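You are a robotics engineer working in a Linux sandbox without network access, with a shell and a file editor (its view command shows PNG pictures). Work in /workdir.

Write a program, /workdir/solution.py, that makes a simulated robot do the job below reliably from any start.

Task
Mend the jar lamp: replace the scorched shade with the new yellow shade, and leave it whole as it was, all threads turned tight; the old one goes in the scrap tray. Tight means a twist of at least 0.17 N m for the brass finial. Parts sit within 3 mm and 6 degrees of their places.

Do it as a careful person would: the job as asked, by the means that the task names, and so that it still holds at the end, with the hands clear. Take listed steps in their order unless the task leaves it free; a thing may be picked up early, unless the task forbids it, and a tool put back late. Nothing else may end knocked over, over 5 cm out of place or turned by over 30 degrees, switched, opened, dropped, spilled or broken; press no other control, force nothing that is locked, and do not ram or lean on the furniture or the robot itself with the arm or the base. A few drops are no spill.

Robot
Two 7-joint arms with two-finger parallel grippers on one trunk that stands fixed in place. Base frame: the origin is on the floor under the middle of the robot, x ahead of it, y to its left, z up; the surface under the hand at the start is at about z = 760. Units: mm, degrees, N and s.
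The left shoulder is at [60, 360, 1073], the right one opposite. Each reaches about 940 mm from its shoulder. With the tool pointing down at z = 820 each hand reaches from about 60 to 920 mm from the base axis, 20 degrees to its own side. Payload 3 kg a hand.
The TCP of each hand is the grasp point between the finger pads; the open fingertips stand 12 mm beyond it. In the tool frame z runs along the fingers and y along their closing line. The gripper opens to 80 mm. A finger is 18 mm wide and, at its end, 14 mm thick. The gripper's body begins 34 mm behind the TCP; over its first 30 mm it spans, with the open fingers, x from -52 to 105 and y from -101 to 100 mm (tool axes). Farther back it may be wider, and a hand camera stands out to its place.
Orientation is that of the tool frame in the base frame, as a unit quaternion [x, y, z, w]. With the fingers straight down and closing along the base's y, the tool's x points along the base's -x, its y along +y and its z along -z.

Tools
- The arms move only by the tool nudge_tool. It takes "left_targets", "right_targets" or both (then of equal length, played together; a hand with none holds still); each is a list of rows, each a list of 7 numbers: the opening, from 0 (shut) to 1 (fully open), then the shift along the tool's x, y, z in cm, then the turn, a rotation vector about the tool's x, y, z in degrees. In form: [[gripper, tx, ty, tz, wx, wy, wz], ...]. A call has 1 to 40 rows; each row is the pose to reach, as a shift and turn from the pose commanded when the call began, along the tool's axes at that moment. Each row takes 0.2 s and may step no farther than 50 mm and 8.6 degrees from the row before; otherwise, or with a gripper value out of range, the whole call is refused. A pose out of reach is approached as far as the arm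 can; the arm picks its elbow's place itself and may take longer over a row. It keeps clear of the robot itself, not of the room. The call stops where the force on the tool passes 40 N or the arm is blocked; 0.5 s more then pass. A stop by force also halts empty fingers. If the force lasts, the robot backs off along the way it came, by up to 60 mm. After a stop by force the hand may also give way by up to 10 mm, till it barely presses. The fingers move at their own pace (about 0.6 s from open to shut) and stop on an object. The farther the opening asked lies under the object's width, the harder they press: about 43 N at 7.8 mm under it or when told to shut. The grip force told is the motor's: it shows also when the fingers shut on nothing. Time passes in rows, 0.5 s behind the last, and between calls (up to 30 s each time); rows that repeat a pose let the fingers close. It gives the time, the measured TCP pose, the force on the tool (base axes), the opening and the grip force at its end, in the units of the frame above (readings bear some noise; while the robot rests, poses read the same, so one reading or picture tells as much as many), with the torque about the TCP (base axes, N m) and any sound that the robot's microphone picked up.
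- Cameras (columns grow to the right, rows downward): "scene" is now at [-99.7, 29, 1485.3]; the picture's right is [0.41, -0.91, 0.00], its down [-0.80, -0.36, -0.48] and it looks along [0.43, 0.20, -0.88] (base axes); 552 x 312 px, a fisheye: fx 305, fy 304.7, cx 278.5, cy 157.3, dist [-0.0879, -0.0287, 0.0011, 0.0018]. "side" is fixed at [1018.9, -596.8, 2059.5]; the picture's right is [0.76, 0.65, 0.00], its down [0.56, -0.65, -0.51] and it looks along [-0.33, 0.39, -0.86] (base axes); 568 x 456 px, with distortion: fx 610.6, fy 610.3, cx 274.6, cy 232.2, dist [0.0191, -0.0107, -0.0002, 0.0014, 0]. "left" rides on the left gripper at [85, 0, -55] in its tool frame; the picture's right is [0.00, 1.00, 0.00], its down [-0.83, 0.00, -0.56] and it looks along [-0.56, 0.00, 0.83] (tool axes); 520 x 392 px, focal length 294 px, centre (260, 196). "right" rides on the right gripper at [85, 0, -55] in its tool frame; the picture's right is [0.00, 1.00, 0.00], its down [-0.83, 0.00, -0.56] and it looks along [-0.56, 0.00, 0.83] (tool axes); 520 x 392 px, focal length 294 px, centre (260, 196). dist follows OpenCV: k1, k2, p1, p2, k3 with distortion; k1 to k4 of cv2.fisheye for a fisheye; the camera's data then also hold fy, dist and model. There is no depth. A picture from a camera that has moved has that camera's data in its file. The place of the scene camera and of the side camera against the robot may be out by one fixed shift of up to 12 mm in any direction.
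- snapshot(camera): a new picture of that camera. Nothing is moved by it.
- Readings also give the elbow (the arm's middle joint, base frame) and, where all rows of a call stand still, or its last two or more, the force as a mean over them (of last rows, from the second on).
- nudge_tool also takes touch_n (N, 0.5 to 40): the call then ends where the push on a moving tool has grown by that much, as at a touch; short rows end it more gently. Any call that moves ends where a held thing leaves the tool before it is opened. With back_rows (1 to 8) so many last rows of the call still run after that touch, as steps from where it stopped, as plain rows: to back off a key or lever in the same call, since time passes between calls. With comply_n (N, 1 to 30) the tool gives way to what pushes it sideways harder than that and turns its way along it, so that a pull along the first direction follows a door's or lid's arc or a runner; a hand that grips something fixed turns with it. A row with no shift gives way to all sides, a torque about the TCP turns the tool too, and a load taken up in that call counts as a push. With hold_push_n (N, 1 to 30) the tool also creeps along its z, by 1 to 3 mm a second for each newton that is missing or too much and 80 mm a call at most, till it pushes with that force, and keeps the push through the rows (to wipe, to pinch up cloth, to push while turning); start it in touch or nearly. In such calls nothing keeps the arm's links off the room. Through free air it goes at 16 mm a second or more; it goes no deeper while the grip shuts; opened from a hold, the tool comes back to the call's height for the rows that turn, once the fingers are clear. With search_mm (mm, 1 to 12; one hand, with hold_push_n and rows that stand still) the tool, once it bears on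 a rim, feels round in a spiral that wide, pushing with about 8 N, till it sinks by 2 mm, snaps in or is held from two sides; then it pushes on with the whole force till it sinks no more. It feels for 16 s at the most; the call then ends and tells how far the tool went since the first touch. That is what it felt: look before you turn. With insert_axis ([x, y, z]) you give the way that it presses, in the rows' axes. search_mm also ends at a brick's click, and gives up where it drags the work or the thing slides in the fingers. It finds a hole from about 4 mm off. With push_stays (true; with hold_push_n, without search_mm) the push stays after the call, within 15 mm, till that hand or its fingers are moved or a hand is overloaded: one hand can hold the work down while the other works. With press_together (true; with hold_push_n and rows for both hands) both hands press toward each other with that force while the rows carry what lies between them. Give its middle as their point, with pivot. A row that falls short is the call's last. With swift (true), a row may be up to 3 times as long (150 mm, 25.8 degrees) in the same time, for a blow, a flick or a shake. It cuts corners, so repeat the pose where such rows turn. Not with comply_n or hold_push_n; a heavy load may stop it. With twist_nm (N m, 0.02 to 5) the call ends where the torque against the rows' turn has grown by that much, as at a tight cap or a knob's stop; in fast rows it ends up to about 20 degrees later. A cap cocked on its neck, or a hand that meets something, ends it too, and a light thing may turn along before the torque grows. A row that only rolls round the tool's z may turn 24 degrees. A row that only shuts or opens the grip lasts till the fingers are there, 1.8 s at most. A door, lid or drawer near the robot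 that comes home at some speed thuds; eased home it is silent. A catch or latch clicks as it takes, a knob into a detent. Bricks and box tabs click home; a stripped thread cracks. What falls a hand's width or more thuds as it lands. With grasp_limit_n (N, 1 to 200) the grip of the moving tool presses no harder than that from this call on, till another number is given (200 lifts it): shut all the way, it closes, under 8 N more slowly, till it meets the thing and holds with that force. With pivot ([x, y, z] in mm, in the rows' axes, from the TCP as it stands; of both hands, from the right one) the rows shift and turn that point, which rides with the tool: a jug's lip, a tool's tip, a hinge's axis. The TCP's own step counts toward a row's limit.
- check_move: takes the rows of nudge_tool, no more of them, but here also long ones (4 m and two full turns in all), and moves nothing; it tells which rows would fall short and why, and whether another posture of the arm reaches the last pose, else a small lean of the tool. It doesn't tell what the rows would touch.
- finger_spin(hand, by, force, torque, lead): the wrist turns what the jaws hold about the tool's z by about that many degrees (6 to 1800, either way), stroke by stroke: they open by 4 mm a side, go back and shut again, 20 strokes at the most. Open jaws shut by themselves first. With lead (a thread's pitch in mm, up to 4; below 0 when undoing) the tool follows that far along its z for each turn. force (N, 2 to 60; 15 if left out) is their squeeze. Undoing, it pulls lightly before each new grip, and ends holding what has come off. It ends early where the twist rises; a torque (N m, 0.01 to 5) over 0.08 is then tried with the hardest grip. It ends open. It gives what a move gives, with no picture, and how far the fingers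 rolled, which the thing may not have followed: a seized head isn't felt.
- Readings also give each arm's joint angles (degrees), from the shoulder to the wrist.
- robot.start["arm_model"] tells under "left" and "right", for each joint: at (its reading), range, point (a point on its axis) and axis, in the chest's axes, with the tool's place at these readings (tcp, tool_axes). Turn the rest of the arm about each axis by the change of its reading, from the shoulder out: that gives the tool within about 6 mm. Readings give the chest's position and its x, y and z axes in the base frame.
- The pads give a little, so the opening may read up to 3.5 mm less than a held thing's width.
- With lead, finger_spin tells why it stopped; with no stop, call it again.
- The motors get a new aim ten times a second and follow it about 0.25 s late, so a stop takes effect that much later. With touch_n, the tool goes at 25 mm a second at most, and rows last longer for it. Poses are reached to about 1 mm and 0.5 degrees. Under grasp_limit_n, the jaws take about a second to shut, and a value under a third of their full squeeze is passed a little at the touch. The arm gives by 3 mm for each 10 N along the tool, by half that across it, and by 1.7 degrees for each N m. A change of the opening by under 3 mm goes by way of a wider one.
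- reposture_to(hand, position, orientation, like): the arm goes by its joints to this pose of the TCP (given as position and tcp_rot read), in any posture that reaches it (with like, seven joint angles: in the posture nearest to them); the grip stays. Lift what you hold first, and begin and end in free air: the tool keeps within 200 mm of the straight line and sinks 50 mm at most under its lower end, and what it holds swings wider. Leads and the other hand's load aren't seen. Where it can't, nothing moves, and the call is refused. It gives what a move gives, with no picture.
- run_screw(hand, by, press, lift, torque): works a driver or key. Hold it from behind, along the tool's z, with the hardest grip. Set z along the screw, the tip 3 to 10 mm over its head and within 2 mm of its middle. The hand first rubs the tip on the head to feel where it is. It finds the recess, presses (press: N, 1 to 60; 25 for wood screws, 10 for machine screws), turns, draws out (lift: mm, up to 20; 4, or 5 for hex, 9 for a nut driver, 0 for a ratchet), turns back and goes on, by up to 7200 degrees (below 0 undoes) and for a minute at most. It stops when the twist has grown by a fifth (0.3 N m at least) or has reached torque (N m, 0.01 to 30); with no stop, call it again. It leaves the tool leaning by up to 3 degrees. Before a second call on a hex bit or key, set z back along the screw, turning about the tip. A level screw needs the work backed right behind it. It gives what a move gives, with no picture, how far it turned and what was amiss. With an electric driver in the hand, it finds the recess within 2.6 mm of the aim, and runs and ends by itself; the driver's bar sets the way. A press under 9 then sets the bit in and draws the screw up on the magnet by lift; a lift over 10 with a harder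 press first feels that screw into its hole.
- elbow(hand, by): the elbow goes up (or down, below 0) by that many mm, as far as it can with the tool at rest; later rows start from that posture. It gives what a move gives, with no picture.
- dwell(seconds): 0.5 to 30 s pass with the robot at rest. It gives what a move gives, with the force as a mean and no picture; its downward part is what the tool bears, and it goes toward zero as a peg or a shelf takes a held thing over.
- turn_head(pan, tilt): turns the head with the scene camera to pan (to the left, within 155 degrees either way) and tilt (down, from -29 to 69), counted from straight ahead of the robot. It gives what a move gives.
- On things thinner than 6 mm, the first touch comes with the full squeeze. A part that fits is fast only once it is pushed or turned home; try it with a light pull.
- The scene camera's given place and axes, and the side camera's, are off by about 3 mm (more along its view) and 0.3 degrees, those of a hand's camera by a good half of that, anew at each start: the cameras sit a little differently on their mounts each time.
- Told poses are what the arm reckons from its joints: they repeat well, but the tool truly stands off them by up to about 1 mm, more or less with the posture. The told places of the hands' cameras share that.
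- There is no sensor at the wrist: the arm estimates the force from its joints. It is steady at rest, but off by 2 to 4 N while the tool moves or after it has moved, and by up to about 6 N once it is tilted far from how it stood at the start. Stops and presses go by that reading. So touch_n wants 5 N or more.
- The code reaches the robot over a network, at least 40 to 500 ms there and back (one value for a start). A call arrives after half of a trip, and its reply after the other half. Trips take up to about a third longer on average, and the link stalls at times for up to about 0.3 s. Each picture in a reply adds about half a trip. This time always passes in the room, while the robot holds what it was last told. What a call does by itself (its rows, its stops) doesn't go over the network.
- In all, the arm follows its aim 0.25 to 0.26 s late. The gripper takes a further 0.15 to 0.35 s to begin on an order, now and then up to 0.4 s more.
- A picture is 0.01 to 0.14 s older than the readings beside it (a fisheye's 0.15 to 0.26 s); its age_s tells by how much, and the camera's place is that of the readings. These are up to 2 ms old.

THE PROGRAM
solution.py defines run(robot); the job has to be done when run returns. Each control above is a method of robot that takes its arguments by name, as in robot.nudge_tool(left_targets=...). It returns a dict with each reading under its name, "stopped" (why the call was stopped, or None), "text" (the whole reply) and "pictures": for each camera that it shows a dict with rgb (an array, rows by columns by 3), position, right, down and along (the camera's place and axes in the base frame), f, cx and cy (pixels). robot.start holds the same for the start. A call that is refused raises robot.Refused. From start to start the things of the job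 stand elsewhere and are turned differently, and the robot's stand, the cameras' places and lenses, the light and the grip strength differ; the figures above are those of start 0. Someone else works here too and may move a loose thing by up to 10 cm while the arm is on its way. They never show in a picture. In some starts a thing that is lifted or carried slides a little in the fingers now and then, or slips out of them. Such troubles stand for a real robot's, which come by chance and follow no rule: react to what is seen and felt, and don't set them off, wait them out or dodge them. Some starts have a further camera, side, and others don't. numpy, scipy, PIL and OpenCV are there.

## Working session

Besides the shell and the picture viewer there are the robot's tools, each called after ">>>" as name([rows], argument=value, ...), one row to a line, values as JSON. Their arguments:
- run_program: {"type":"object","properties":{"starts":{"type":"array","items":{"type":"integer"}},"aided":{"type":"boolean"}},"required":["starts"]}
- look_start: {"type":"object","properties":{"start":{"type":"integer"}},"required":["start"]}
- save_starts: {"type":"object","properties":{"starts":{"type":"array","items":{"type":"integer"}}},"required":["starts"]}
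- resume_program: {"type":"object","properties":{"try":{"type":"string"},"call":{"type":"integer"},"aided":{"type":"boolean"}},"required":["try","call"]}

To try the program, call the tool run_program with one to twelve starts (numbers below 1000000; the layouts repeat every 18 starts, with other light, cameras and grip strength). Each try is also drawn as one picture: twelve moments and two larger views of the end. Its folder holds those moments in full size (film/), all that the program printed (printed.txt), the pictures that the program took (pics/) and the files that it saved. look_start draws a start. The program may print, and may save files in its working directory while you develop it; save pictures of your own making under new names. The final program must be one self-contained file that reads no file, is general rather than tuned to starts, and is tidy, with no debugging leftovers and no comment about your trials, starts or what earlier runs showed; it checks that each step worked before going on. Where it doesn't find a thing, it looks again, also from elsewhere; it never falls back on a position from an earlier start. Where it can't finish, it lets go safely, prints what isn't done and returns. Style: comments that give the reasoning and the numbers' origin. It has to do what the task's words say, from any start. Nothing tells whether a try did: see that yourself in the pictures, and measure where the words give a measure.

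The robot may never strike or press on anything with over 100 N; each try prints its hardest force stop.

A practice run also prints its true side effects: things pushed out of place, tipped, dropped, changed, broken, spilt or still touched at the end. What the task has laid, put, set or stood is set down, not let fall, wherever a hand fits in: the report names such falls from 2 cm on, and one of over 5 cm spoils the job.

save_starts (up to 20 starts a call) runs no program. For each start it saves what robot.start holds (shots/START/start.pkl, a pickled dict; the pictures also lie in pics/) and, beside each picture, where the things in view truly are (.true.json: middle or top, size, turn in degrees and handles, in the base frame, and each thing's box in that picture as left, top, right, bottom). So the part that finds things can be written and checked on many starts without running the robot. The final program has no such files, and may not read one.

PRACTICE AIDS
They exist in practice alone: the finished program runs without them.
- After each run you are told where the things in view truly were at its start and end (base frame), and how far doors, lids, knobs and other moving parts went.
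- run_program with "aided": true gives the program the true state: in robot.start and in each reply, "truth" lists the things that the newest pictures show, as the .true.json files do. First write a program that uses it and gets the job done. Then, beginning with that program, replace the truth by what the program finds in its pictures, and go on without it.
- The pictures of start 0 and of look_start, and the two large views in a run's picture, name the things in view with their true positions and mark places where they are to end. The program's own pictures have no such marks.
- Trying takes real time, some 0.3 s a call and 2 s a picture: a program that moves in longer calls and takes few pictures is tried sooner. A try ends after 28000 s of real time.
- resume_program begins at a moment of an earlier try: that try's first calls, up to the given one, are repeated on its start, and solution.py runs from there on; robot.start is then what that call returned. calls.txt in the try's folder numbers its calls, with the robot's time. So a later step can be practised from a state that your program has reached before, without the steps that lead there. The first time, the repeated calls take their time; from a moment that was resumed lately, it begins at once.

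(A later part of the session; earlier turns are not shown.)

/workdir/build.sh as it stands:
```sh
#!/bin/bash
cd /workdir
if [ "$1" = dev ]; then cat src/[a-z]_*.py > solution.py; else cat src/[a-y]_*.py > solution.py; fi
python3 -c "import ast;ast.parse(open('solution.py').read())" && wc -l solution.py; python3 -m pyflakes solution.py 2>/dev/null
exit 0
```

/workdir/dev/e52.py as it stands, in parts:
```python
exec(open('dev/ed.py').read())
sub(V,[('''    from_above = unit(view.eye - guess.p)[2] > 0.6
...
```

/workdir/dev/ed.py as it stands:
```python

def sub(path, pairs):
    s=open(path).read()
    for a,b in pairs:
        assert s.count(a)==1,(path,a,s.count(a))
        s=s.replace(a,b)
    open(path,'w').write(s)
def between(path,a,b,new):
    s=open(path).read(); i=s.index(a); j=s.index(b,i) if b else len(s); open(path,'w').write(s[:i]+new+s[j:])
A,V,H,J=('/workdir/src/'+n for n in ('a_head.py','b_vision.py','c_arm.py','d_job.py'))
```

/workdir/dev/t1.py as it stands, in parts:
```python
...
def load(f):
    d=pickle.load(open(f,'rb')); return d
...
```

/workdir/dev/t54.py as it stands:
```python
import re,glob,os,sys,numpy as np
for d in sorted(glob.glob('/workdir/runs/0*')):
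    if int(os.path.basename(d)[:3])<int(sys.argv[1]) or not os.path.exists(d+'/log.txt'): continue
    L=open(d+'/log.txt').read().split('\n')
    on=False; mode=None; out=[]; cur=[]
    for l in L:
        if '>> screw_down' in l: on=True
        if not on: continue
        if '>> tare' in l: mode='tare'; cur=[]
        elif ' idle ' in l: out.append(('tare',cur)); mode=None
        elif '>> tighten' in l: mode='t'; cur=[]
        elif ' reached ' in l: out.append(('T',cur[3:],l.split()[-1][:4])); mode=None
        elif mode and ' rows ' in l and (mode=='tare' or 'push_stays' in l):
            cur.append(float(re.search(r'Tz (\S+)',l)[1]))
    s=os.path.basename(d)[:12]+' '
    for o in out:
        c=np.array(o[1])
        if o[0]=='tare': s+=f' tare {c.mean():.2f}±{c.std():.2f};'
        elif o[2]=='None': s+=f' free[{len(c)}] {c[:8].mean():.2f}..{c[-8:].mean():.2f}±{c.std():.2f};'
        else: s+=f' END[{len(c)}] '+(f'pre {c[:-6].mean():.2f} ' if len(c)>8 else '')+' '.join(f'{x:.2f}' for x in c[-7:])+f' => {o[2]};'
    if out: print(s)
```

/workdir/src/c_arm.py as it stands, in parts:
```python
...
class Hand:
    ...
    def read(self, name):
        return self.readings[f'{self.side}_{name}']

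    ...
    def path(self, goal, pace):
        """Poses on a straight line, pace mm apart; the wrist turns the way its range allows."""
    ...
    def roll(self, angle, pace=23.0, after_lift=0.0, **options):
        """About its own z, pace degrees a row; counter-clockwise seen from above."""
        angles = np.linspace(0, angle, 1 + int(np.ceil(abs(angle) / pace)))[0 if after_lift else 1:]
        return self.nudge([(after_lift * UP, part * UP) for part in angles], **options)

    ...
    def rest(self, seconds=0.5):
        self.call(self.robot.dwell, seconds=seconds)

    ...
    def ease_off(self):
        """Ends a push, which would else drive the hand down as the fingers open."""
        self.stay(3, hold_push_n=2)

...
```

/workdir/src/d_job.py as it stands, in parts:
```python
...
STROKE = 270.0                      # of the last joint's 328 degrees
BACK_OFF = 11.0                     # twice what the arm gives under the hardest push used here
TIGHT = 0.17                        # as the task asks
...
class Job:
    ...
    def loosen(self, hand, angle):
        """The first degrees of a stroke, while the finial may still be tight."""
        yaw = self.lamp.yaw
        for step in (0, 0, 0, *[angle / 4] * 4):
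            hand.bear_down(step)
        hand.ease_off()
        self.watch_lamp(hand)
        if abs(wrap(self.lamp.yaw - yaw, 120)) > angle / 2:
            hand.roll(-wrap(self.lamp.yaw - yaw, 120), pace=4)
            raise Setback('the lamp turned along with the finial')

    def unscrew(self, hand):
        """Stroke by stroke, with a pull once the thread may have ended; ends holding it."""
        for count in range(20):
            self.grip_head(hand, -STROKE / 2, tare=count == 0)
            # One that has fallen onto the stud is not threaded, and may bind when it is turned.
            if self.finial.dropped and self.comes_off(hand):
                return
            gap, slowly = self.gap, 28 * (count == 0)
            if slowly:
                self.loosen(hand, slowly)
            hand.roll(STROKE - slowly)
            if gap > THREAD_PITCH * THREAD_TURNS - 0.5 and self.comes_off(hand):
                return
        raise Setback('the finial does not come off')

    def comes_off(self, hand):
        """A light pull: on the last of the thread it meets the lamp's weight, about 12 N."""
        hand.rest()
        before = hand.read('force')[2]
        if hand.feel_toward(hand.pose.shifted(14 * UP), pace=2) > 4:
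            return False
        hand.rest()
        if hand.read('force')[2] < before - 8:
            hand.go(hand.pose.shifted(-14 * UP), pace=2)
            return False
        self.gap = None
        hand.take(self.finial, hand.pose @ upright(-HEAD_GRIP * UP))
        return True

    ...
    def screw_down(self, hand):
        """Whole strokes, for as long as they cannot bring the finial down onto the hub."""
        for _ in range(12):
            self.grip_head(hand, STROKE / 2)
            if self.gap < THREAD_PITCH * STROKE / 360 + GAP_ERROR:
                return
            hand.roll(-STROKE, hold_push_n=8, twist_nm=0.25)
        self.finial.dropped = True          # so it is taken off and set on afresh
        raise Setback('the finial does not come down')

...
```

```bash
cd /workdir && awk '/>> unscrew/{p=1} p' runs/033_start422/log.txt | head -64 | cut -c1-220; python3 dev/t54.py 33
```

```text
[  46.1] >> unscrew right
[  46.1] >> grip_head right 
[  48.3] #26 r 1 rows (0.5,0.0,0.0,0.0,0.0,0.0,0.0)  -> (695.1,-86.9,994.8) yaw -171.9 tilt 0.5 F (0.9,-0.2,0.3) Tz -0.14 w 39.9 0.1 j7 -149.5 
[  53.9] #27 r 22 rows (0.5,0.1,-0.0,0.7,0.1,-0.9,160.2)  -> (696.1,-86.8,987.8) yaw 28.0 tilt 0.4 F (-0.7,-0.2,0.2) Tz -0.05 w 39.9 0.1 j7 0.6 
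[  57.6] #28 r 13 rows (0.5,-0.0,0.0,0.5,0.3,-0.3,94.7)  -> (695.8,-86.1,981.8) yaw -66.7 tilt 0.3 F (-0.3,-0.2,-0.1) Tz 0.02 w 39.9 0.1 j7 90.4 
[  57.6] >> watch_lamp right
[  59.1] #30 snapshot right view 7
[  59.1]     settle_shade 0.63 (695.5,-86.3,934.5) yaw 20.8 tilt 0.0 (0.1s)
[  59.1]     find_finial_on_stud (695.9,-86.6,926.7) yaw 20.8 tilt 0.0 (0.0s)
[  59.1] >> tare
[  61.3] #31 r 1 rows (0.5,0.0,0.0,0.0,0.0,0.0,1.0)  -> (695.9,-86.3,981.7) yaw -67.6 tilt 0.2 F (0.1,-0.6,0.1) Tz -0.06 w 39.9 0.0 j7 91.1 
[  62.4] #32 r 1 rows (0.5,0.0,0.0,0.0,0.0,0.0,1.0)  -> (695.9,-86.5,981.7) yaw -68.9 tilt 0.3 F (-0.7,-0.5,-0.7) Tz -0.07 w 39.9 0.0 j7 92.4 
[  63.6] #33 r 1 rows (0.5,0.0,0.0,0.0,0.0,0.0,1.0)  -> (696.0,-86.6,981.8) yaw -69.6 tilt 0.3 F (-0.1,0.1,-0.2) Tz -0.09 w 39.9 0.1 j7 93.2 
[  64.8] #34 r 1 rows (0.5,0.0,0.0,0.0,0.0,0.0,1.0)  -> (696.0,-86.5,981.8) yaw -70.8 tilt 0.4 F (0.5,0.4,0.8) Tz -0.07 w 39.9 0.2 j7 94.2 
[  66.0] #35 r 1 rows (0.5,0.0,0.0,0.0,0.0,0.0,1.0)  -> (695.9,-86.5,981.8) yaw -71.7 tilt 0.3 F (0.0,0.9,0.3) Tz -0.1 w 39.9 0.0 j7 95.1 
[  67.2] #36 r 1 rows (0.5,0.0,0.0,0.0,0.0,0.0,1.0)  -> (695.9,-86.5,981.8) yaw -72.8 tilt 0.2 F (0.5,0.9,-0.5) Tz -0.09 w 39.9 0.0 j7 96.1 
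[  68.5] #37 r 1 rows (0.5,0.0,0.0,0.0,0.0,0.0,1.0)  -> (695.9,-86.4,981.8) yaw -73.7 tilt 0.2 F (0.2,0.1,0.3) Tz -0.07 w 39.9 0.0 j7 97.0 
[  69.8] #38 r 1 rows (0.5,0.0,0.0,0.0,0.0,0.0,1.0)  -> (695.9,-86.4,981.9) yaw -74.7 tilt 0.3 F (0.6,-0.6,0.4) Tz -0.1 w 39.9 0.1 j7 97.9 
[  71.0] #39 r 1 rows (0.5,0.0,0.0,0.0,0.0,0.0,1.0)  -> (695.9,-86.3,981.9) yaw -75.7 tilt 0.3 F (0.4,-0.3,-0.3) Tz -0.07 w 39.9 0.1 j7 98.9 
[  72.3] #40 r 1 rows (0.5,0.0,0.0,0.0,0.0,0.0,1.0)  -> (695.9,-85.7,981.9) yaw -76.6 tilt 0.3 F (0.0,0.2,-0.7) Tz -0.06 w 39.9 0.0 j7 99.8 
[  72.3]     idle (0.15,0.06,-0.05,-0.08)
[  74.8] #41 r 6 rows (0.5,-0.1,-0.0,2.5,0.3,-0.2,-9.9) {'touch_n': 6.0} -> (695.6,-87.3,957.1) yaw -66.7 tilt 0.4 F (-0.1,-1.3,-0.2) Tz 0.0 w 39.9 0.1 j7 91.3 
[  76.0] #42 r 1 rows (0.5,0.1,0.1,0.5,-0.4,0.1,-0.0)  -> (695.8,-86.2,952.0) yaw -66.7 tilt 0.4 F (0.1,-0.7,1.5) Tz -0.01 w 39.9 0.0 j7 91.4 
[  78.0] #43 r 1 rows (0.0,0.0,0.0,0.0,0.0,0.0,0.0)  -> (695.6,-86.1,951.7) yaw -66.7 tilt 0.3 F (0.4,0.4,-0.1) Tz -0.03 w 24.0 38.9 j7 91.6 
[  78.0] >> loosen right 
[  79.5] #44 r 3 rows (0.0,0.0,0.0,0.0,0.0,0.0,0.0) {'push_stays': True, 'hold_push_n': 18.0} -> (695.7,-86.1,951.7) yaw -66.7 tilt 0.3 F (-5.5,-2.3,18.6) Tz -0.02 w 24.0 39.2 j7 91.6 
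[  81.0] #45 r 3 rows (0.0,0.0,-0.1,-0.0,0.0,0.0,0.0) {'push_stays': True, 'hold_push_n': 18.0} -> (695.7,-86.1,951.7) yaw -66.7 tilt 0.3 F (-4.9,-0.5,18.0) Tz -0.04 w 24.0 38.6 j7 91.6 
[  82.6] #46 r 3 rows (0.0,0.0,-0.0,-0.0,0.0,0.0,0.0) {'push_stays': True, 'hold_push_n': 18.0} -> (695.7,-86.1,951.6) yaw -66.7 tilt 0.5 F (-1.3,0.0,17.1) Tz -0.03 w 24.0 39.0 j7 91.5 
[  84.2] #47 r 3 rows (0.0,0.0,-0.0,-0.0,0.0,0.0,-7.0) {'push_stays': True, 'hold_push_n': 18.0} -> (695.7,-86.1,951.7) yaw -60.1 tilt 0.4 F (-2.7,-0.5,17.3) Tz -0.05 w 24.0 39.2 j7 85.1 
[  85.8] #48 r 3 rows (0.0,0.0,-0.0,-0.0,0.0,0.0,-7.0) {'push_stays': True, 'hold_push_n': 18.0} -> (695.7,-86.2,951.7) yaw -53.0 tilt 0.4 F (-2.0,-0.5,18.2) Tz -0.08 w 24.0 38.9 j7 78.4 
[  87.4] #49 r 3 rows (0.0,0.0,-0.0,-0.0,0.0,0.0,-7.0) {'push_stays': True, 'hold_push_n': 18.0} -> (695.7,-86.2,951.7) yaw -46.0 tilt 0.4 F (1.1,1.7,16.7) Tz -0.1 w 24.0 38.3 j7 71.8 
[  89.2] #50 r 3 rows (0.0,0.0,0.0,0.0,0.0,0.0,-7.0) {'push_stays': True, 'hold_push_n': 18.0} -> (695.6,-86.2,951.7) yaw -39.2 tilt 0.6 F (1.3,1.0,16.5) Tz -0.11 w 24.0 39.0 j7 65.3 
[  90.8] #51 r 3 rows (0.0,0.0,0.0,0.0,0.0,0.0,0.0) {'hold_push_n': 2} -> (695.6,-86.3,951.7) yaw -39.0 tilt 0.6 F (1.6,2.6,4.2) Tz -0.16 w 24.0 39.4 j7 65.2 
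[  90.8] >> watch_lamp right
[  92.3] #53 snapshot right view 8
[  92.3]     settle_shade 0.77 (695.6,-86.5,935.0) yaw 23.1 tilt 0.0 (0.1s)
[  92.3]     find_finial_on_stud (695.5,-86.1,927.6) yaw 23.1 tilt 0.0 (0.0s)
[  96.4] #54 r 11 rows (0.0,0.0,0.0,0.0,0.0,0.0,-242.0)  -> (695.5,-86.3,952.5) yaw -156.9 tilt 0.4 F (3.8,1.5,3.9) Tz -0.02 w 24.0 39.2 j7 -160.9 
[  96.4] >> grip_head right 
[  98.3] #55 r 1 rows (0.5,0.0,0.0,0.0,0.0,0.0,0.0)  -> (695.7,-86.3,952.4) yaw -156.9 tilt 0.3 F (0.9,0.3,0.0) Tz -0.04 w 39.9 0.0 j7 -160.9 
[ 102.0] #56 r 13 rows (0.5,0.0,0.0,-1.1,0.0,0.0,269.8)  -> (693.9,-87.3,960.0) yaw -67.2 tilt 0.1 F (0.8,0.3,-0.8) Tz 0.07 w 39.9 0.1 j7 91.7 
[ 102.0] >> watch_lamp right
[ 103.5] #58 snapshot right view 9
[ 103.5]     settle_shade 0.74 (695.7,-86.3,935.0) yaw 23.3 tilt 0.0 (0.1s)
[ 103.5]     find_finial_on_stud (695.9,-86.4,928.1) yaw 23.3 tilt 0.0 (0.0s)
[ 105.5] #59 r 1 rows (0.5,-0.0,0.2,0.7,-0.2,-0.0,0.1)  -> (696.6,-86.7,953.7) yaw -66.6 tilt 0.0 F (0.3,-0.8,0.6) Tz 0.22 w 39.9 0.1 j7 91.1 
[ 106.7] #60 r 1 rows (0.5,0.1,-0.1,0.1,0.0,0.0,0.1)  -> (695.5,-85.5,952.6) yaw -66.6 tilt 0.2 F (0.9,-1.3,-0.2) Tz 0.16 w 39.9 0.1 j7 91.2 
[ 107.9] #61 r 1 rows (0.5,-0.1,-0.0,-0.0,-0.2,-0.0,0.1)  -> (695.3,-86.7,952.8) yaw -67.2 tilt 0.4 F (-0.2,-1.0,-0.9) Tz 0.03 w 39.9 0.1 j7 91.8 
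[ 109.5] #62 r 1 rows (0.0,0.0,0.0,0.0,0.0,0.0,0.0)  -> (695.6,-86.5,952.6) yaw -67.2 tilt 0.4 F (2.2,-0.1,-0.4) Tz -0.01 w 23.7 39.5 j7 91.8 
[ 112.8] #63 r 12 rows (0.0,0.0,0.0,0.0,0.0,0.0,-270.0)  -> (695.3,-86.5,953.2) yaw -156.8 tilt 0.4 F (0.1,2.9,-0.4) Tz -0.03 w 23.7 39.1 j7 -161.2 
[ 112.8] >> grip_head right 
[ 114.5] #64 r 1 rows (0.5,0.0,0.0,0.0,0.0,0.0,0.0)  -> (695.3,-86.6,953.3) yaw -157.0 tilt 0.4 F (0.5,0.5,-0.3) Tz -0.08 w 39.9 0.1 j7 -161.1 
[ 118.0] #65 r 13 rows (0.5,0.0,0.0,-1.1,0.0,0.0,269.7)  -> (695.6,-87.5,963.9) yaw -67.2 tilt 0.3 F (0.9,1.0,0.5) Tz -0.03 w 39.9 0.0 j7 91.6 
[ 118.0] >> watch_lamp right
[ 119.5] #67 snapshot right view 10
[ 119.5]     settle_shade 0.73 (695.0,-86.5,934.8) yaw 23.3 tilt 0.0 (0.1s)
[ 119.5]     find_finial_on_stud (695.4,-86.8,928.5) yaw 23.3 tilt 0.0 (0.0s)
[ 121.6] #68 r 1 rows (0.5,0.0,0.0,1.0,0.3,0.2,0.2)  -> (695.5,-86.8,954.0) yaw -66.6 tilt 0.4 F (0.8,0.6,1.3) Tz 0.04 w 39.9 0.0 j7 91.2 
[ 123.9] #69 r 1 rows (0.0,0.0,0.0,0.0,0.0,0.0,0.0)  -> (695.8,-86.7,952.7) yaw -66.6 tilt 0.3 F (-0.1,-0.3,-1.6) Tz -0.01 w 24.0 38.9 j7 91.1 
[ 127.3] #70 r 12 rows (0.0,0.0,0.0,0.0,0.0,0.0,-270.0)  -> (697.1,-86.6,953.8) yaw -156.7 tilt 0.5 F (2.7,0.9,-4.0) Tz 0.09 w 24.0 38.9 j7 -160.8 
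[ 127.3] >> grip_head right 
[ 130.4] #71 r 1 rows (0.5,0.0,0.0,0.0,0.0,0.0,0.0)  -> (697.9,-87.1,952.6) yaw -156.7 tilt 0.4 F (-0.3,0.7,0.3) Tz -0.03 w 39.9 0.1 j7 -161.0 
[ 134.1] #72 r 13 rows (0.5,0.0,0.0,-1.1,0.0,0.0,270.2)  -> (696.5,-86.3,964.9) yaw -67.7 tilt 0.1 F (0.0,0.3,0.4) Tz 0.12 w 39.9 0.1 j7 92.5 
[ 134.1] >> watch_lamp right
033_start412  tare 0.10±0.03; free[30] 0.08..0.16±0.06; END[29] pre 0.17 0.26 0.30 0.37 0.48 0.54 0.55 0.44 => 0.34;
033_start413  tare 0.05±0.05; free[31] 0.05..0.03±0.05; free[30] 0.05..0.05±0.05; END[8] 0.40 0.33 0.26 0.42 0.48 0.30 0.34 => 0.32;
033_start414  tare -0.12±0.04; free[31] -0.11..-0.04±0.05; free[35] 0.03..-0.05±0.06; END[9] pre 0.14 0.07 0.14 0.18 0.20 0.20 0.10 0.35 => 0.25;
033_start415  tare 0.00±0.03; free[30] -0.07..-0.04±0.07; free[32] -0.01..-0.05±0.08; END[7] 0.08 0.28 0.24 0.34 0.29 0.12 0.20 => 0.23; tare 0.03±0.05; END[4] 0.20 0.23 0.23 0.20 => 0.18; tare -0.09±0.05; END[4] 0.06 0.12 0.12 0.11 => 0.19;
033_start416  tare -0.18±0.07; free[33] -0.12..-0.18±0.10; free[33] -0.21..-0.13±0.11; END[5] -0.09 0.11 0.24 0.34 0.17 => 0.35;
033_start417  tare -0.04±0.08; free[32] -0.02..0.05±0.09; free[34] 0.03..-0.01±0.09; free[32] -0.02..-0.02±0.09; END[3] 0.32 0.46 0.36 => 0.36;
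033_start418  tare 0.04±0.03; free[31] 0.06..0.08±0.07; free[31] 0.05..0.08±0.07; END[21] pre 0.03 0.20 0.26 0.29 0.25 0.36 0.43 0.58 => 0.35;
033_start419  tare -0.05±0.07; free[30] -0.03..-0.01±0.05; free[30] -0.01..-0.01±0.05; END[10] pre 0.18 0.26 0.31 0.31 0.25 0.26 0.36 0.30 => 0.29;
033_start420  tare -0.08±0.03; free[31] -0.00..-0.04±0.05; free[31] -0.02..-0.01±0.06; END[8] 0.28 0.25 0.23 0.39 0.41 0.29 0.33 => 0.35;
033_start421  tare -0.18±0.07; free[31] -0.15..-0.10±0.06; END[10] pre 0.00 0.05 0.18 0.10 0.20 -0.01 0.19 0.04 => 0.22; tare -0.17±0.02; END[4] 0.03 0.10 0.14 0.08 => 0.26;
033_start422  tare -0.05±0.06; free[31] -0.09..-0.05±0.07; free[30] -0.06..-0.10±0.06; END[9] pre 0.10 0.21 0.29 0.36 0.21 0.14 0.30 0.29 => 0.27;
033_start423  tare 0.02±0.05; free[31] -0.01..0.02±0.07; free[32] 0.05..0.07±0.07; END[9] pre 0.25 0.29 0.34 0.25 0.32 0.15 0.20 0.36 => 0.21; tare -0.04±0.05; END[4] 0.05 0.40 0.43 0.28 => 0.32;
```

```bash
cd /workdir && cat > dev/t57.py <<'EOF'
import re,glob,os,sys,numpy as np
wrap=lambda a,p=120:(a+p/2)%p-p/2
S={'unscrew':[], 'screw':[]}
for d in sorted(glob.glob('/workdir/runs/0*')):
    if int(os.path.basename(d)[:3])<int(sys.argv[1]) or not os.path.exists(d+'/log.txt'): continue
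    L=open(d+'/log.txt').read().split('\n')
    prev=None; stroke=None; lastpose=None; w=False; fin=None
    for i,l in enumerate(L):
        if '>> watch_lamp' in l: w=True
        if '>> tighten' in l or '>> put_finial_down' in l or '!!' in l: prev=None; stroke=None
        m=re.search(r'rows \((\S+)\) (.*)-> \((\S+)\) yaw \S+ tilt \S+ F \((\S+)\) Tz (\S+).*j7 (\S+)',l)
        if m:
            r=eval(m[1]); p=np.array(eval(m[3]))
            if r[0]==0 and abs(r[6])>200:
                stroke=('unscrew' if r[6]<0 else 'screw',lastpose,p,eval(m[4]),l[:8],float(m[6]),fin)
            lastpose=p
        m=re.search(r'find_finial_on_stud \((\S+)\)',l)
        if m: fin=np.array(eval(m[1]))
        m=re.search(r'settle_shade (\S+) \((\S+)\) yaw (\S+)',l)
        if m and w:
            w=False; cur=(np.array(eval(m[2])),float(m[3]))
            if prev and stroke:
                S[stroke[0]].append((os.path.basename(d),stroke[4],wrap(cur[1]-prev[1]),np.linalg.norm((cur[0]-prev[0])[:2]),np.linalg.norm((stroke[2]-stroke[1])[:2]),np.hypot(*stroke[3][:2]),stroke[3][2],stroke[5],np.linalg.norm((stroke[1]-stroke[6])[:2]),stroke[1].round()))
            prev=cur; stroke=None
for k,R in S.items():
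    a=np.array([r[2] for r in R]); m=np.array([r[3] for r in R])
    print(k,len(R),'turn>',[(t,int((abs(a)>t).sum())) for t in (2,4,6,10,20)],'move>',[(t,int((m>t).sum())) for t in (1.5,2.5,4)])
    for r in sorted(R,key=lambda r:-abs(r[2])-2*r[3])[:14]: print('   ',r[0],r[1],'turn %.1f move %.1f handshift %.1f Fxy %.1f Fz %.1f j7 %.0f offc %.1f'%r[2:9],r[9])
EOF
python3 dev/t57.py 26
```

```text
unscrew 689 turn> [(2, 38), (4, 8), (6, 3), (10, 1), (20, 1)] move> [(1.5, 19), (2.5, 2), (4, 1)]
    033_start422 [ 127.3] turn 23.5 move 4.3 handshift 1.3 Fxy 2.8 Fz -4.0 j7 -161 offc 0.4 [696. -87. 953.]
    033_start414 [  92.6] turn 7.8 move 2.5 handshift 2.6 Fxy 1.1 Fz 3.8 j7 -162 offc 0.9 [601. -42. 953.]
    028_start311 [ 103.0] turn 6.8 move 2.0 handshift 2.5 Fxy 1.3 Fz 3.2 j7 89 offc 0.6 [630.  14. 953.]
    026_start1 [ 146.6] turn 5.0 move 2.1 handshift 0.7 Fxy 2.8 Fz 1.9 j7 -157 offc 0.1 [639. -63. 958.]
    029_start312 [ 160.5] turn 4.1 move 2.3 handshift 1.6 Fxy 1.2 Fz 4.9 j7 88 offc 0.3 [583.  38. 956.]
    026_start11 [ 137.0] turn 3.6 move 2.3 handshift 2.1 Fxy 3.4 Fz 0.1 j7 88 offc 0.8 [615.  49. 956.]
    031_start312 [ 182.5] turn 3.8 move 2.2 handshift 1.5 Fxy 2.9 Fz 3.3 j7 87 offc 0.8 [584.  38. 956.]
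    027_start1 [ 139.3] turn 4.5 move 1.8 handshift 1.5 Fxy 2.0 Fz 4.3 j7 -158 offc 0.3 [638. -61. 956.]
    033_start421 [  99.5] turn 4.0 move 2.1 handshift 1.0 Fxy 2.2 Fz 0.7 j7 -164 offc 0.9 [586. -64. 954.]
    027_start0 [ 148.1] turn 4.3 move 1.4 handshift 0.5 Fxy 3.3 Fz 3.4 j7 -158 offc 0.4 [601. -43. 956.]
    029_start306 [ 145.1] turn 3.6 move 1.7 handshift 0.3 Fxy 2.4 Fz 2.6 j7 -160 offc 0.2 [602. -42. 955.]
    032_start409 [ 127.8] turn 3.9 move 1.5 handshift 0.4 Fxy 2.5 Fz 1.3 j7 87 offc 0.2 [698.  15. 954.]
    027_start6 [  88.4] turn 3.4 move 1.7 handshift 0.5 Fxy 2.6 Fz 2.7 j7 90 offc 0.1 [584.  38. 952.]
    032_start404 [ 103.2] turn 3.3 move 1.5 handshift 0.5 Fxy 2.9 Fz 1.9 j7 -160 offc 0.3 [697. -88. 955.]
screw 418 turn> [(2, 4), (4, 0), (6, 0), (10, 0), (20, 0)] move> [(1.5, 0), (2.5, 0), (4, 0)]
    032_start410 [ 410.0] turn -2.5 move 1.5 handshift 1.4 Fxy 3.8 Fz 6.9 j7 91 offc 0.1 [804. -77. 959.]
    032_start403 [ 338.6] turn 1.9 move 0.8 handshift 0.1 Fxy 3.2 Fz 0.1 j7 -78 offc 0.1 [586. -64. 959.]
    032_start403 [ 349.5] turn -2.5 move 0.2 handshift 0.4 Fxy 3.4 Fz 8.2 j7 94 offc 0.5 [587. -64. 958.]
    028_start314 [ 574.0] turn 2.4 move 0.2 handshift 0.0 Fxy 2.6 Fz 9.3 j7 87 offc 0.2 [696. -87. 954.]
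    029_start314 [ 554.8] turn 2.0 move 0.4 handshift 0.4 Fxy 4.4 Fz 8.8 j7 90 offc 0.4 [696. -87. 957.]
    028_start314 [ 499.4] turn 1.8 move 0.5 handshift 0.5 Fxy 1.6 Fz 7.1 j7 86 offc 0.1 [695. -87. 958.]
    029_start314 [ 568.5] turn -2.3 move 0.1 handshift 0.5 Fxy 3.5 Fz 9.1 j7 89 offc 0.4 [696. -87. 956.]
    029_start307 [ 502.5] turn -0.6 move 0.9 handshift 1.0 Fxy 8.3 Fz 9.6 j7 91 offc 0.5 [640. -60. 957.]
    032_start410 [ 451.6] turn -1.1 move 0.6 handshift 1.5 Fxy 2.8 Fz 8.4 j7 87 offc 0.4 [805. -75. 957.]
    033_start422 [ 574.4] turn -1.7 move 0.3 handshift 1.2 Fxy 2.1 Fz 8.4 j7 87 offc 0.4 [701. -89. 954.]
    033_start422 [ 525.6] turn 1.7 move 0.3 handshift 0.9 Fxy 1.6 Fz 8.9 j7 90 offc 0.6 [702. -89. 957.]
    026_start0 [ 458.1] turn -0.8 move 0.7 handshift 1.5 Fxy 2.2 Fz 8.1 j7 56 offc 0.8 [603. -41. 960.]
    033_start421 [ 417.6] turn -0.9 move 0.7 handshift 1.8 Fxy 5.4 Fz 6.4 j7 94 offc 0.9 [586. -65. 958.]
    032_start408 [ 376.9] turn 1.6 move 0.3 handshift 1.0 Fxy 5.1 Fz 9.3 j7 94 offc 0.3 [774. -47. 959.]
```

```bash
cd /workdir && python3 -c "
import pickle,glob
d=pickle.load(open(sorted(glob.glob('shots/*/start.pkl'))[0],'rb'))
for s in ('left','right'): print(s,[j['range'] for j in d['arm_model'][s]['joints']] if 'joints' in d['arm_model'][s] else d['arm_model'][s])
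" | cut -c1-900; grep -A14 ">> comes_off" runs/033_start422/log.txt | grep -v snapshot | cut -c1-200 | head -34
```

```text
left {'at': [8.08, -23.23, 7.07, 130.83, 2.91, 72.29, 13.69], 'range': [[-164.0, 164.0], [-99.0, 99.0], [-164.0, 164.0], [6.0, 174.0], [-164.0, 164.0], [-33.0, 179.0], [-209.0, 119.0]], 'point': [[60.0, 360.0, 0.0], [60.0, 360.0, 0.0], [-63.4, 377.5, 290.4], [9.6, 356.9, 322.7], [388.4, 260.3, 284.2], [388.4, 260.3, 284.2], [473.8, 239.4, 177.2]], 'axis': [[0.0, 0.0, -1.0], [0.1406, 0.9901, 0.0], [0.3906, -0.0555, -0.9189], [0.2516, 0.9666, 0.0486], [-0.9254, 0.2255, 0.3046], [0.2368, 0.9716, 0.0002], [0.0003, -0.0003, 1.0]], 'slides': [False, False, False, False, False, False, False], 'tcp': [473.8, 239.5, 77.2], 'tool_axes': [[-1.0, 0.0001, 0.0003], [0.0001, 1.0, 0.0003], [-0.0003, 0.0003, -1.0]]}
right {'at': [5.48, -17.34, 7.05, 129.09, 2.27, 68.15, 11.38], 'range': [[-164.0, 164.0], [-99.0, 99.0], [-164.0, 164.0], [6.0, 174.0], [-164.0, 164.0], [-33.0, 179.0], [-209.0, 119.0]], 'point': [[60.0, -360.0, 0.0], [60.0, -360.0, 0.0], [-33.8, -369.0, 301.6], [43.1, -351.5, 326.0], [421.9, -272.0, 259.6], [421.9, -272.0, 259.6], [508.2, -254.6, 152.5]], 'axis': [[0.0, 0.0, 1.0], [-0.0954, 0.9954, 0.0], [-0.2967, -0.0284, 0.9546], [-0.2113, 0.9767, -0.0366], [0.9099, 0.1829, -0.3723], [-0.197, 0.9804, 0.0002], [-0.0003, 0.0001, -1.0]], 'slides': [False, False, False, False, False, False, False], 'tcp': [508.2, -254.6, 52.5], 'tool_axes': [[-1.0, 0.0003, 0.0003], [0.0003, 1.0, 0.0001], [-0.0003, 0.0001, -1.0]]}
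[ 202.8] >> comes_off right
[ 206.1] #111 r 8 rows (0.0,0.0,-0.0,-1.4,-0.0,0.0,0.0) {'touch_n': 6.0} -> (701.2,-89.3,958.5) yaw -157.0 tilt 0.2 F (-0.8,2.2,-0.1) Tz 0.04 w 23.7 39.2 j7 -160.1 ["stopped in row 4 (right hand): the
[ 207.8] #112 r 8 rows (0.0,0.0,0.0,-1.4,-0.0,0.1,-0.1) {'touch_n': 6.0} -> (701.2,-89.3,958.5) yaw -157.0 tilt 0.2 F (-0.9,1.5,-1.0) Tz 0.0 w 23.7 38.7 j7 -160.1 ["stopped in row 4 (right hand): the 
[ 207.8] >> grip_head right 
[ 209.4] #113 r 1 rows (0.5,0.0,0.0,0.0,0.0,0.0,0.0)  -> (702.3,-89.5,958.3) yaw -157.0 tilt 0.2 F (0.5,1.1,0.3) Tz -0.01 w 39.9 0.1 j7 -160.2 
[ 213.1] #114 r 13 rows (0.5,0.0,0.0,-1.1,0.0,0.0,270.1)  -> (701.9,-90.2,969.6) yaw -67.4 tilt 0.3 F (0.8,0.1,-0.4) Tz -0.04 w 39.9 0.0 j7 92.4 
[ 213.1] >> watch_lamp right
[ 214.6]     settle_shade 0.67 (701.0,-89.8,935.2) yaw 51.7 tilt 0.1 (0.1s)
[ 214.6]     find_finial_on_stud (702.0,-89.6,933.2) yaw 51.7 tilt 0.1 (0.0s)
[ 216.7] #117 r 1 rows (0.5,0.0,0.0,1.1,0.3,-0.0,0.0)  -> (701.9,-89.5,958.4) yaw -67.2 tilt 0.4 F (0.9,-0.2,0.6) Tz -0.02 w 39.9 0.1 j7 92.1 
[ 218.2] #118 r 1 rows (0.0,0.0,0.0,0.0,0.0,0.0,0.0)  -> (701.7,-89.2,958.0) yaw -67.2 tilt 0.4 F (0.5,-0.6,0.7) Tz -0.04 w 23.7 38.9 j7 92.1 
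[ 221.6] #119 r 12 rows (0.0,0.0,0.0,0.0,0.0,0.0,-270.0)  -> (701.8,-89.0,958.3) yaw -157.2 tilt 0.0 F (0.3,0.0,-0.2) Tz 0.02 w 23.7 38.8 j7 -160.0 
[ 221.6] >> comes_off right
[ 225.6] #121 r 8 rows (0.0,0.0,0.0,-1.4,0.0,0.0,0.0) {'touch_n': 6.0} -> (702.0,-89.1,972.1) yaw -157.4 tilt 0.0 F (0.1,0.3,-1.6) Tz -0.08 w 23.7 39.2 j7 -160.3 
[ 227.1] >> put_finial_down right
[ 227.1] >> free_spots finial  
[ 227.1]     spots (770,-245) (675,-240) (720,-595) (770,-570) (620,-235) (670,-620) (565,-220) (805,-290)
[ 230.6] #123 r 1 rows (0.0,0.0,0.0,-0.7,0.0,0.0,0.0)  -> (702.2,-89.1,979.0) yaw -157.4 tilt 0.0 F (0.2,0.0,-1.8) Tz -0.22 w 23.7 39.2 j7 -160.6 
[ 235.7] #124 r 20 rows (0.0,0.3,17.0,0.0,0.0,0.0,148.4)  -> (771.0,-244.7,979.0) yaw 54.7 tilt 0.5 F (0.5,0.2,-0.7) Tz -0.04 w 23.7 39.2 j7 -36.1 
[ 236.9] #125 r 1 rows (0.0,0.1,0.1,1.4,0.1,-0.5,0.5)  -> (769.0,-245.2,965.4) yaw 54.3 tilt 0.3 F (-0.2,-0.2,-0.9) Tz -0.01 w 23.7 39.0 j7 -35.5 
[ 236.9] >> see_held_finial right
[ 238.4]     find_finial_in_hand (769.0,-245.4,940.2) yaw 54.2 tilt 0.4 (0.3s)
[ 238.4]     held (-0.4,-0.1,-25.1) yaw -0.0 tilt 0.2
[ 242.8] #128 r 11 rows (0.0,-0.1,-0.1,1.0,0.2,0.2,75.1)  -> (770.9,-244.5,954.5) yaw -21.0 tilt 0.0 F (-0.2,0.7,0.5) Tz -0.04 w 23.7 39.2 j7 34.9 
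[ 245.0] #129 r 6 rows (0.0,0.0,-0.1,14.9,-0.0,0.0,-0.2)  -> (771.1,-244.6,804.8) yaw -20.9 tilt 0.0 F (0.2,0.1,-0.4) Tz 0.0 w 23.7 39.0 j7 35.7 
[ 247.9] #130 r 10 rows (0.0,0.0,-0.1,2.8,-0.0,0.0,-0.1) {'touch_n': 6.0} -> (770.4,-244.9,785.7) yaw -20.9 tilt 0.0 F (0.0,-0.3,0.0) Tz -0.03 w 23.7 38.5 j7 35.7 ["stopped in row 10 (right hand): the
```

```bash
cd /workdir && cat > dev/e53.py <<'EOF'
exec(open('dev/ed.py').read())
sub(J,[('''            hand.roll(STROKE - slowly)
''','''            hand.roll(STROKE - slowly, hold_push_n=STEADY)
'''),
('''            hand.roll(-STROKE, hold_push_n=8, twist_nm=0.25)
''','''            hand.roll(-STROKE, hold_push_n=STEADY, twist_nm=0.25)
'''),
('''        hand.rest()
        before = hand.read('force')[2]
''','''        hand.ease_off()
        before = hand.read('force')[2]
'''),
('''BACK_OFF = 11.0 ''','''STEADY = 8.0                        # a push that keeps the lamp from rocking and creeping round
BACK_OFF = 11.0 ''')])
EOF
python3 dev/e53.py && awk 'length>100' src/[a-y]_*.py; ./build.sh dev; grep -E "hold_push_n': 2" runs/033_start4*/log.txt | sed -E 's/.*F \(([^)]*)\).*/\1/' | cut -d, -f3 | sort -n | tr '\n' ' '
```

```text
1879 solution.py
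0.4 0.4 1.0 1.1 1.2 1.2 1.3 1.5 1.5 1.5 1.6 1.6 1.6 1.6 1.8 1.8 1.8 1.9 2.0 2.0 2.0 2.1 2.1 2.1 2.1 2.1 2.3 2.3 2.3 2.3 2.4 2.4 2.5 2.6 2.6 2.6 2.6 2.7 2.7 2.9 2.9 2.9 2.9 3.1 3.2 3.4 3.5 3.5 3.7 4.2 4.8 
```

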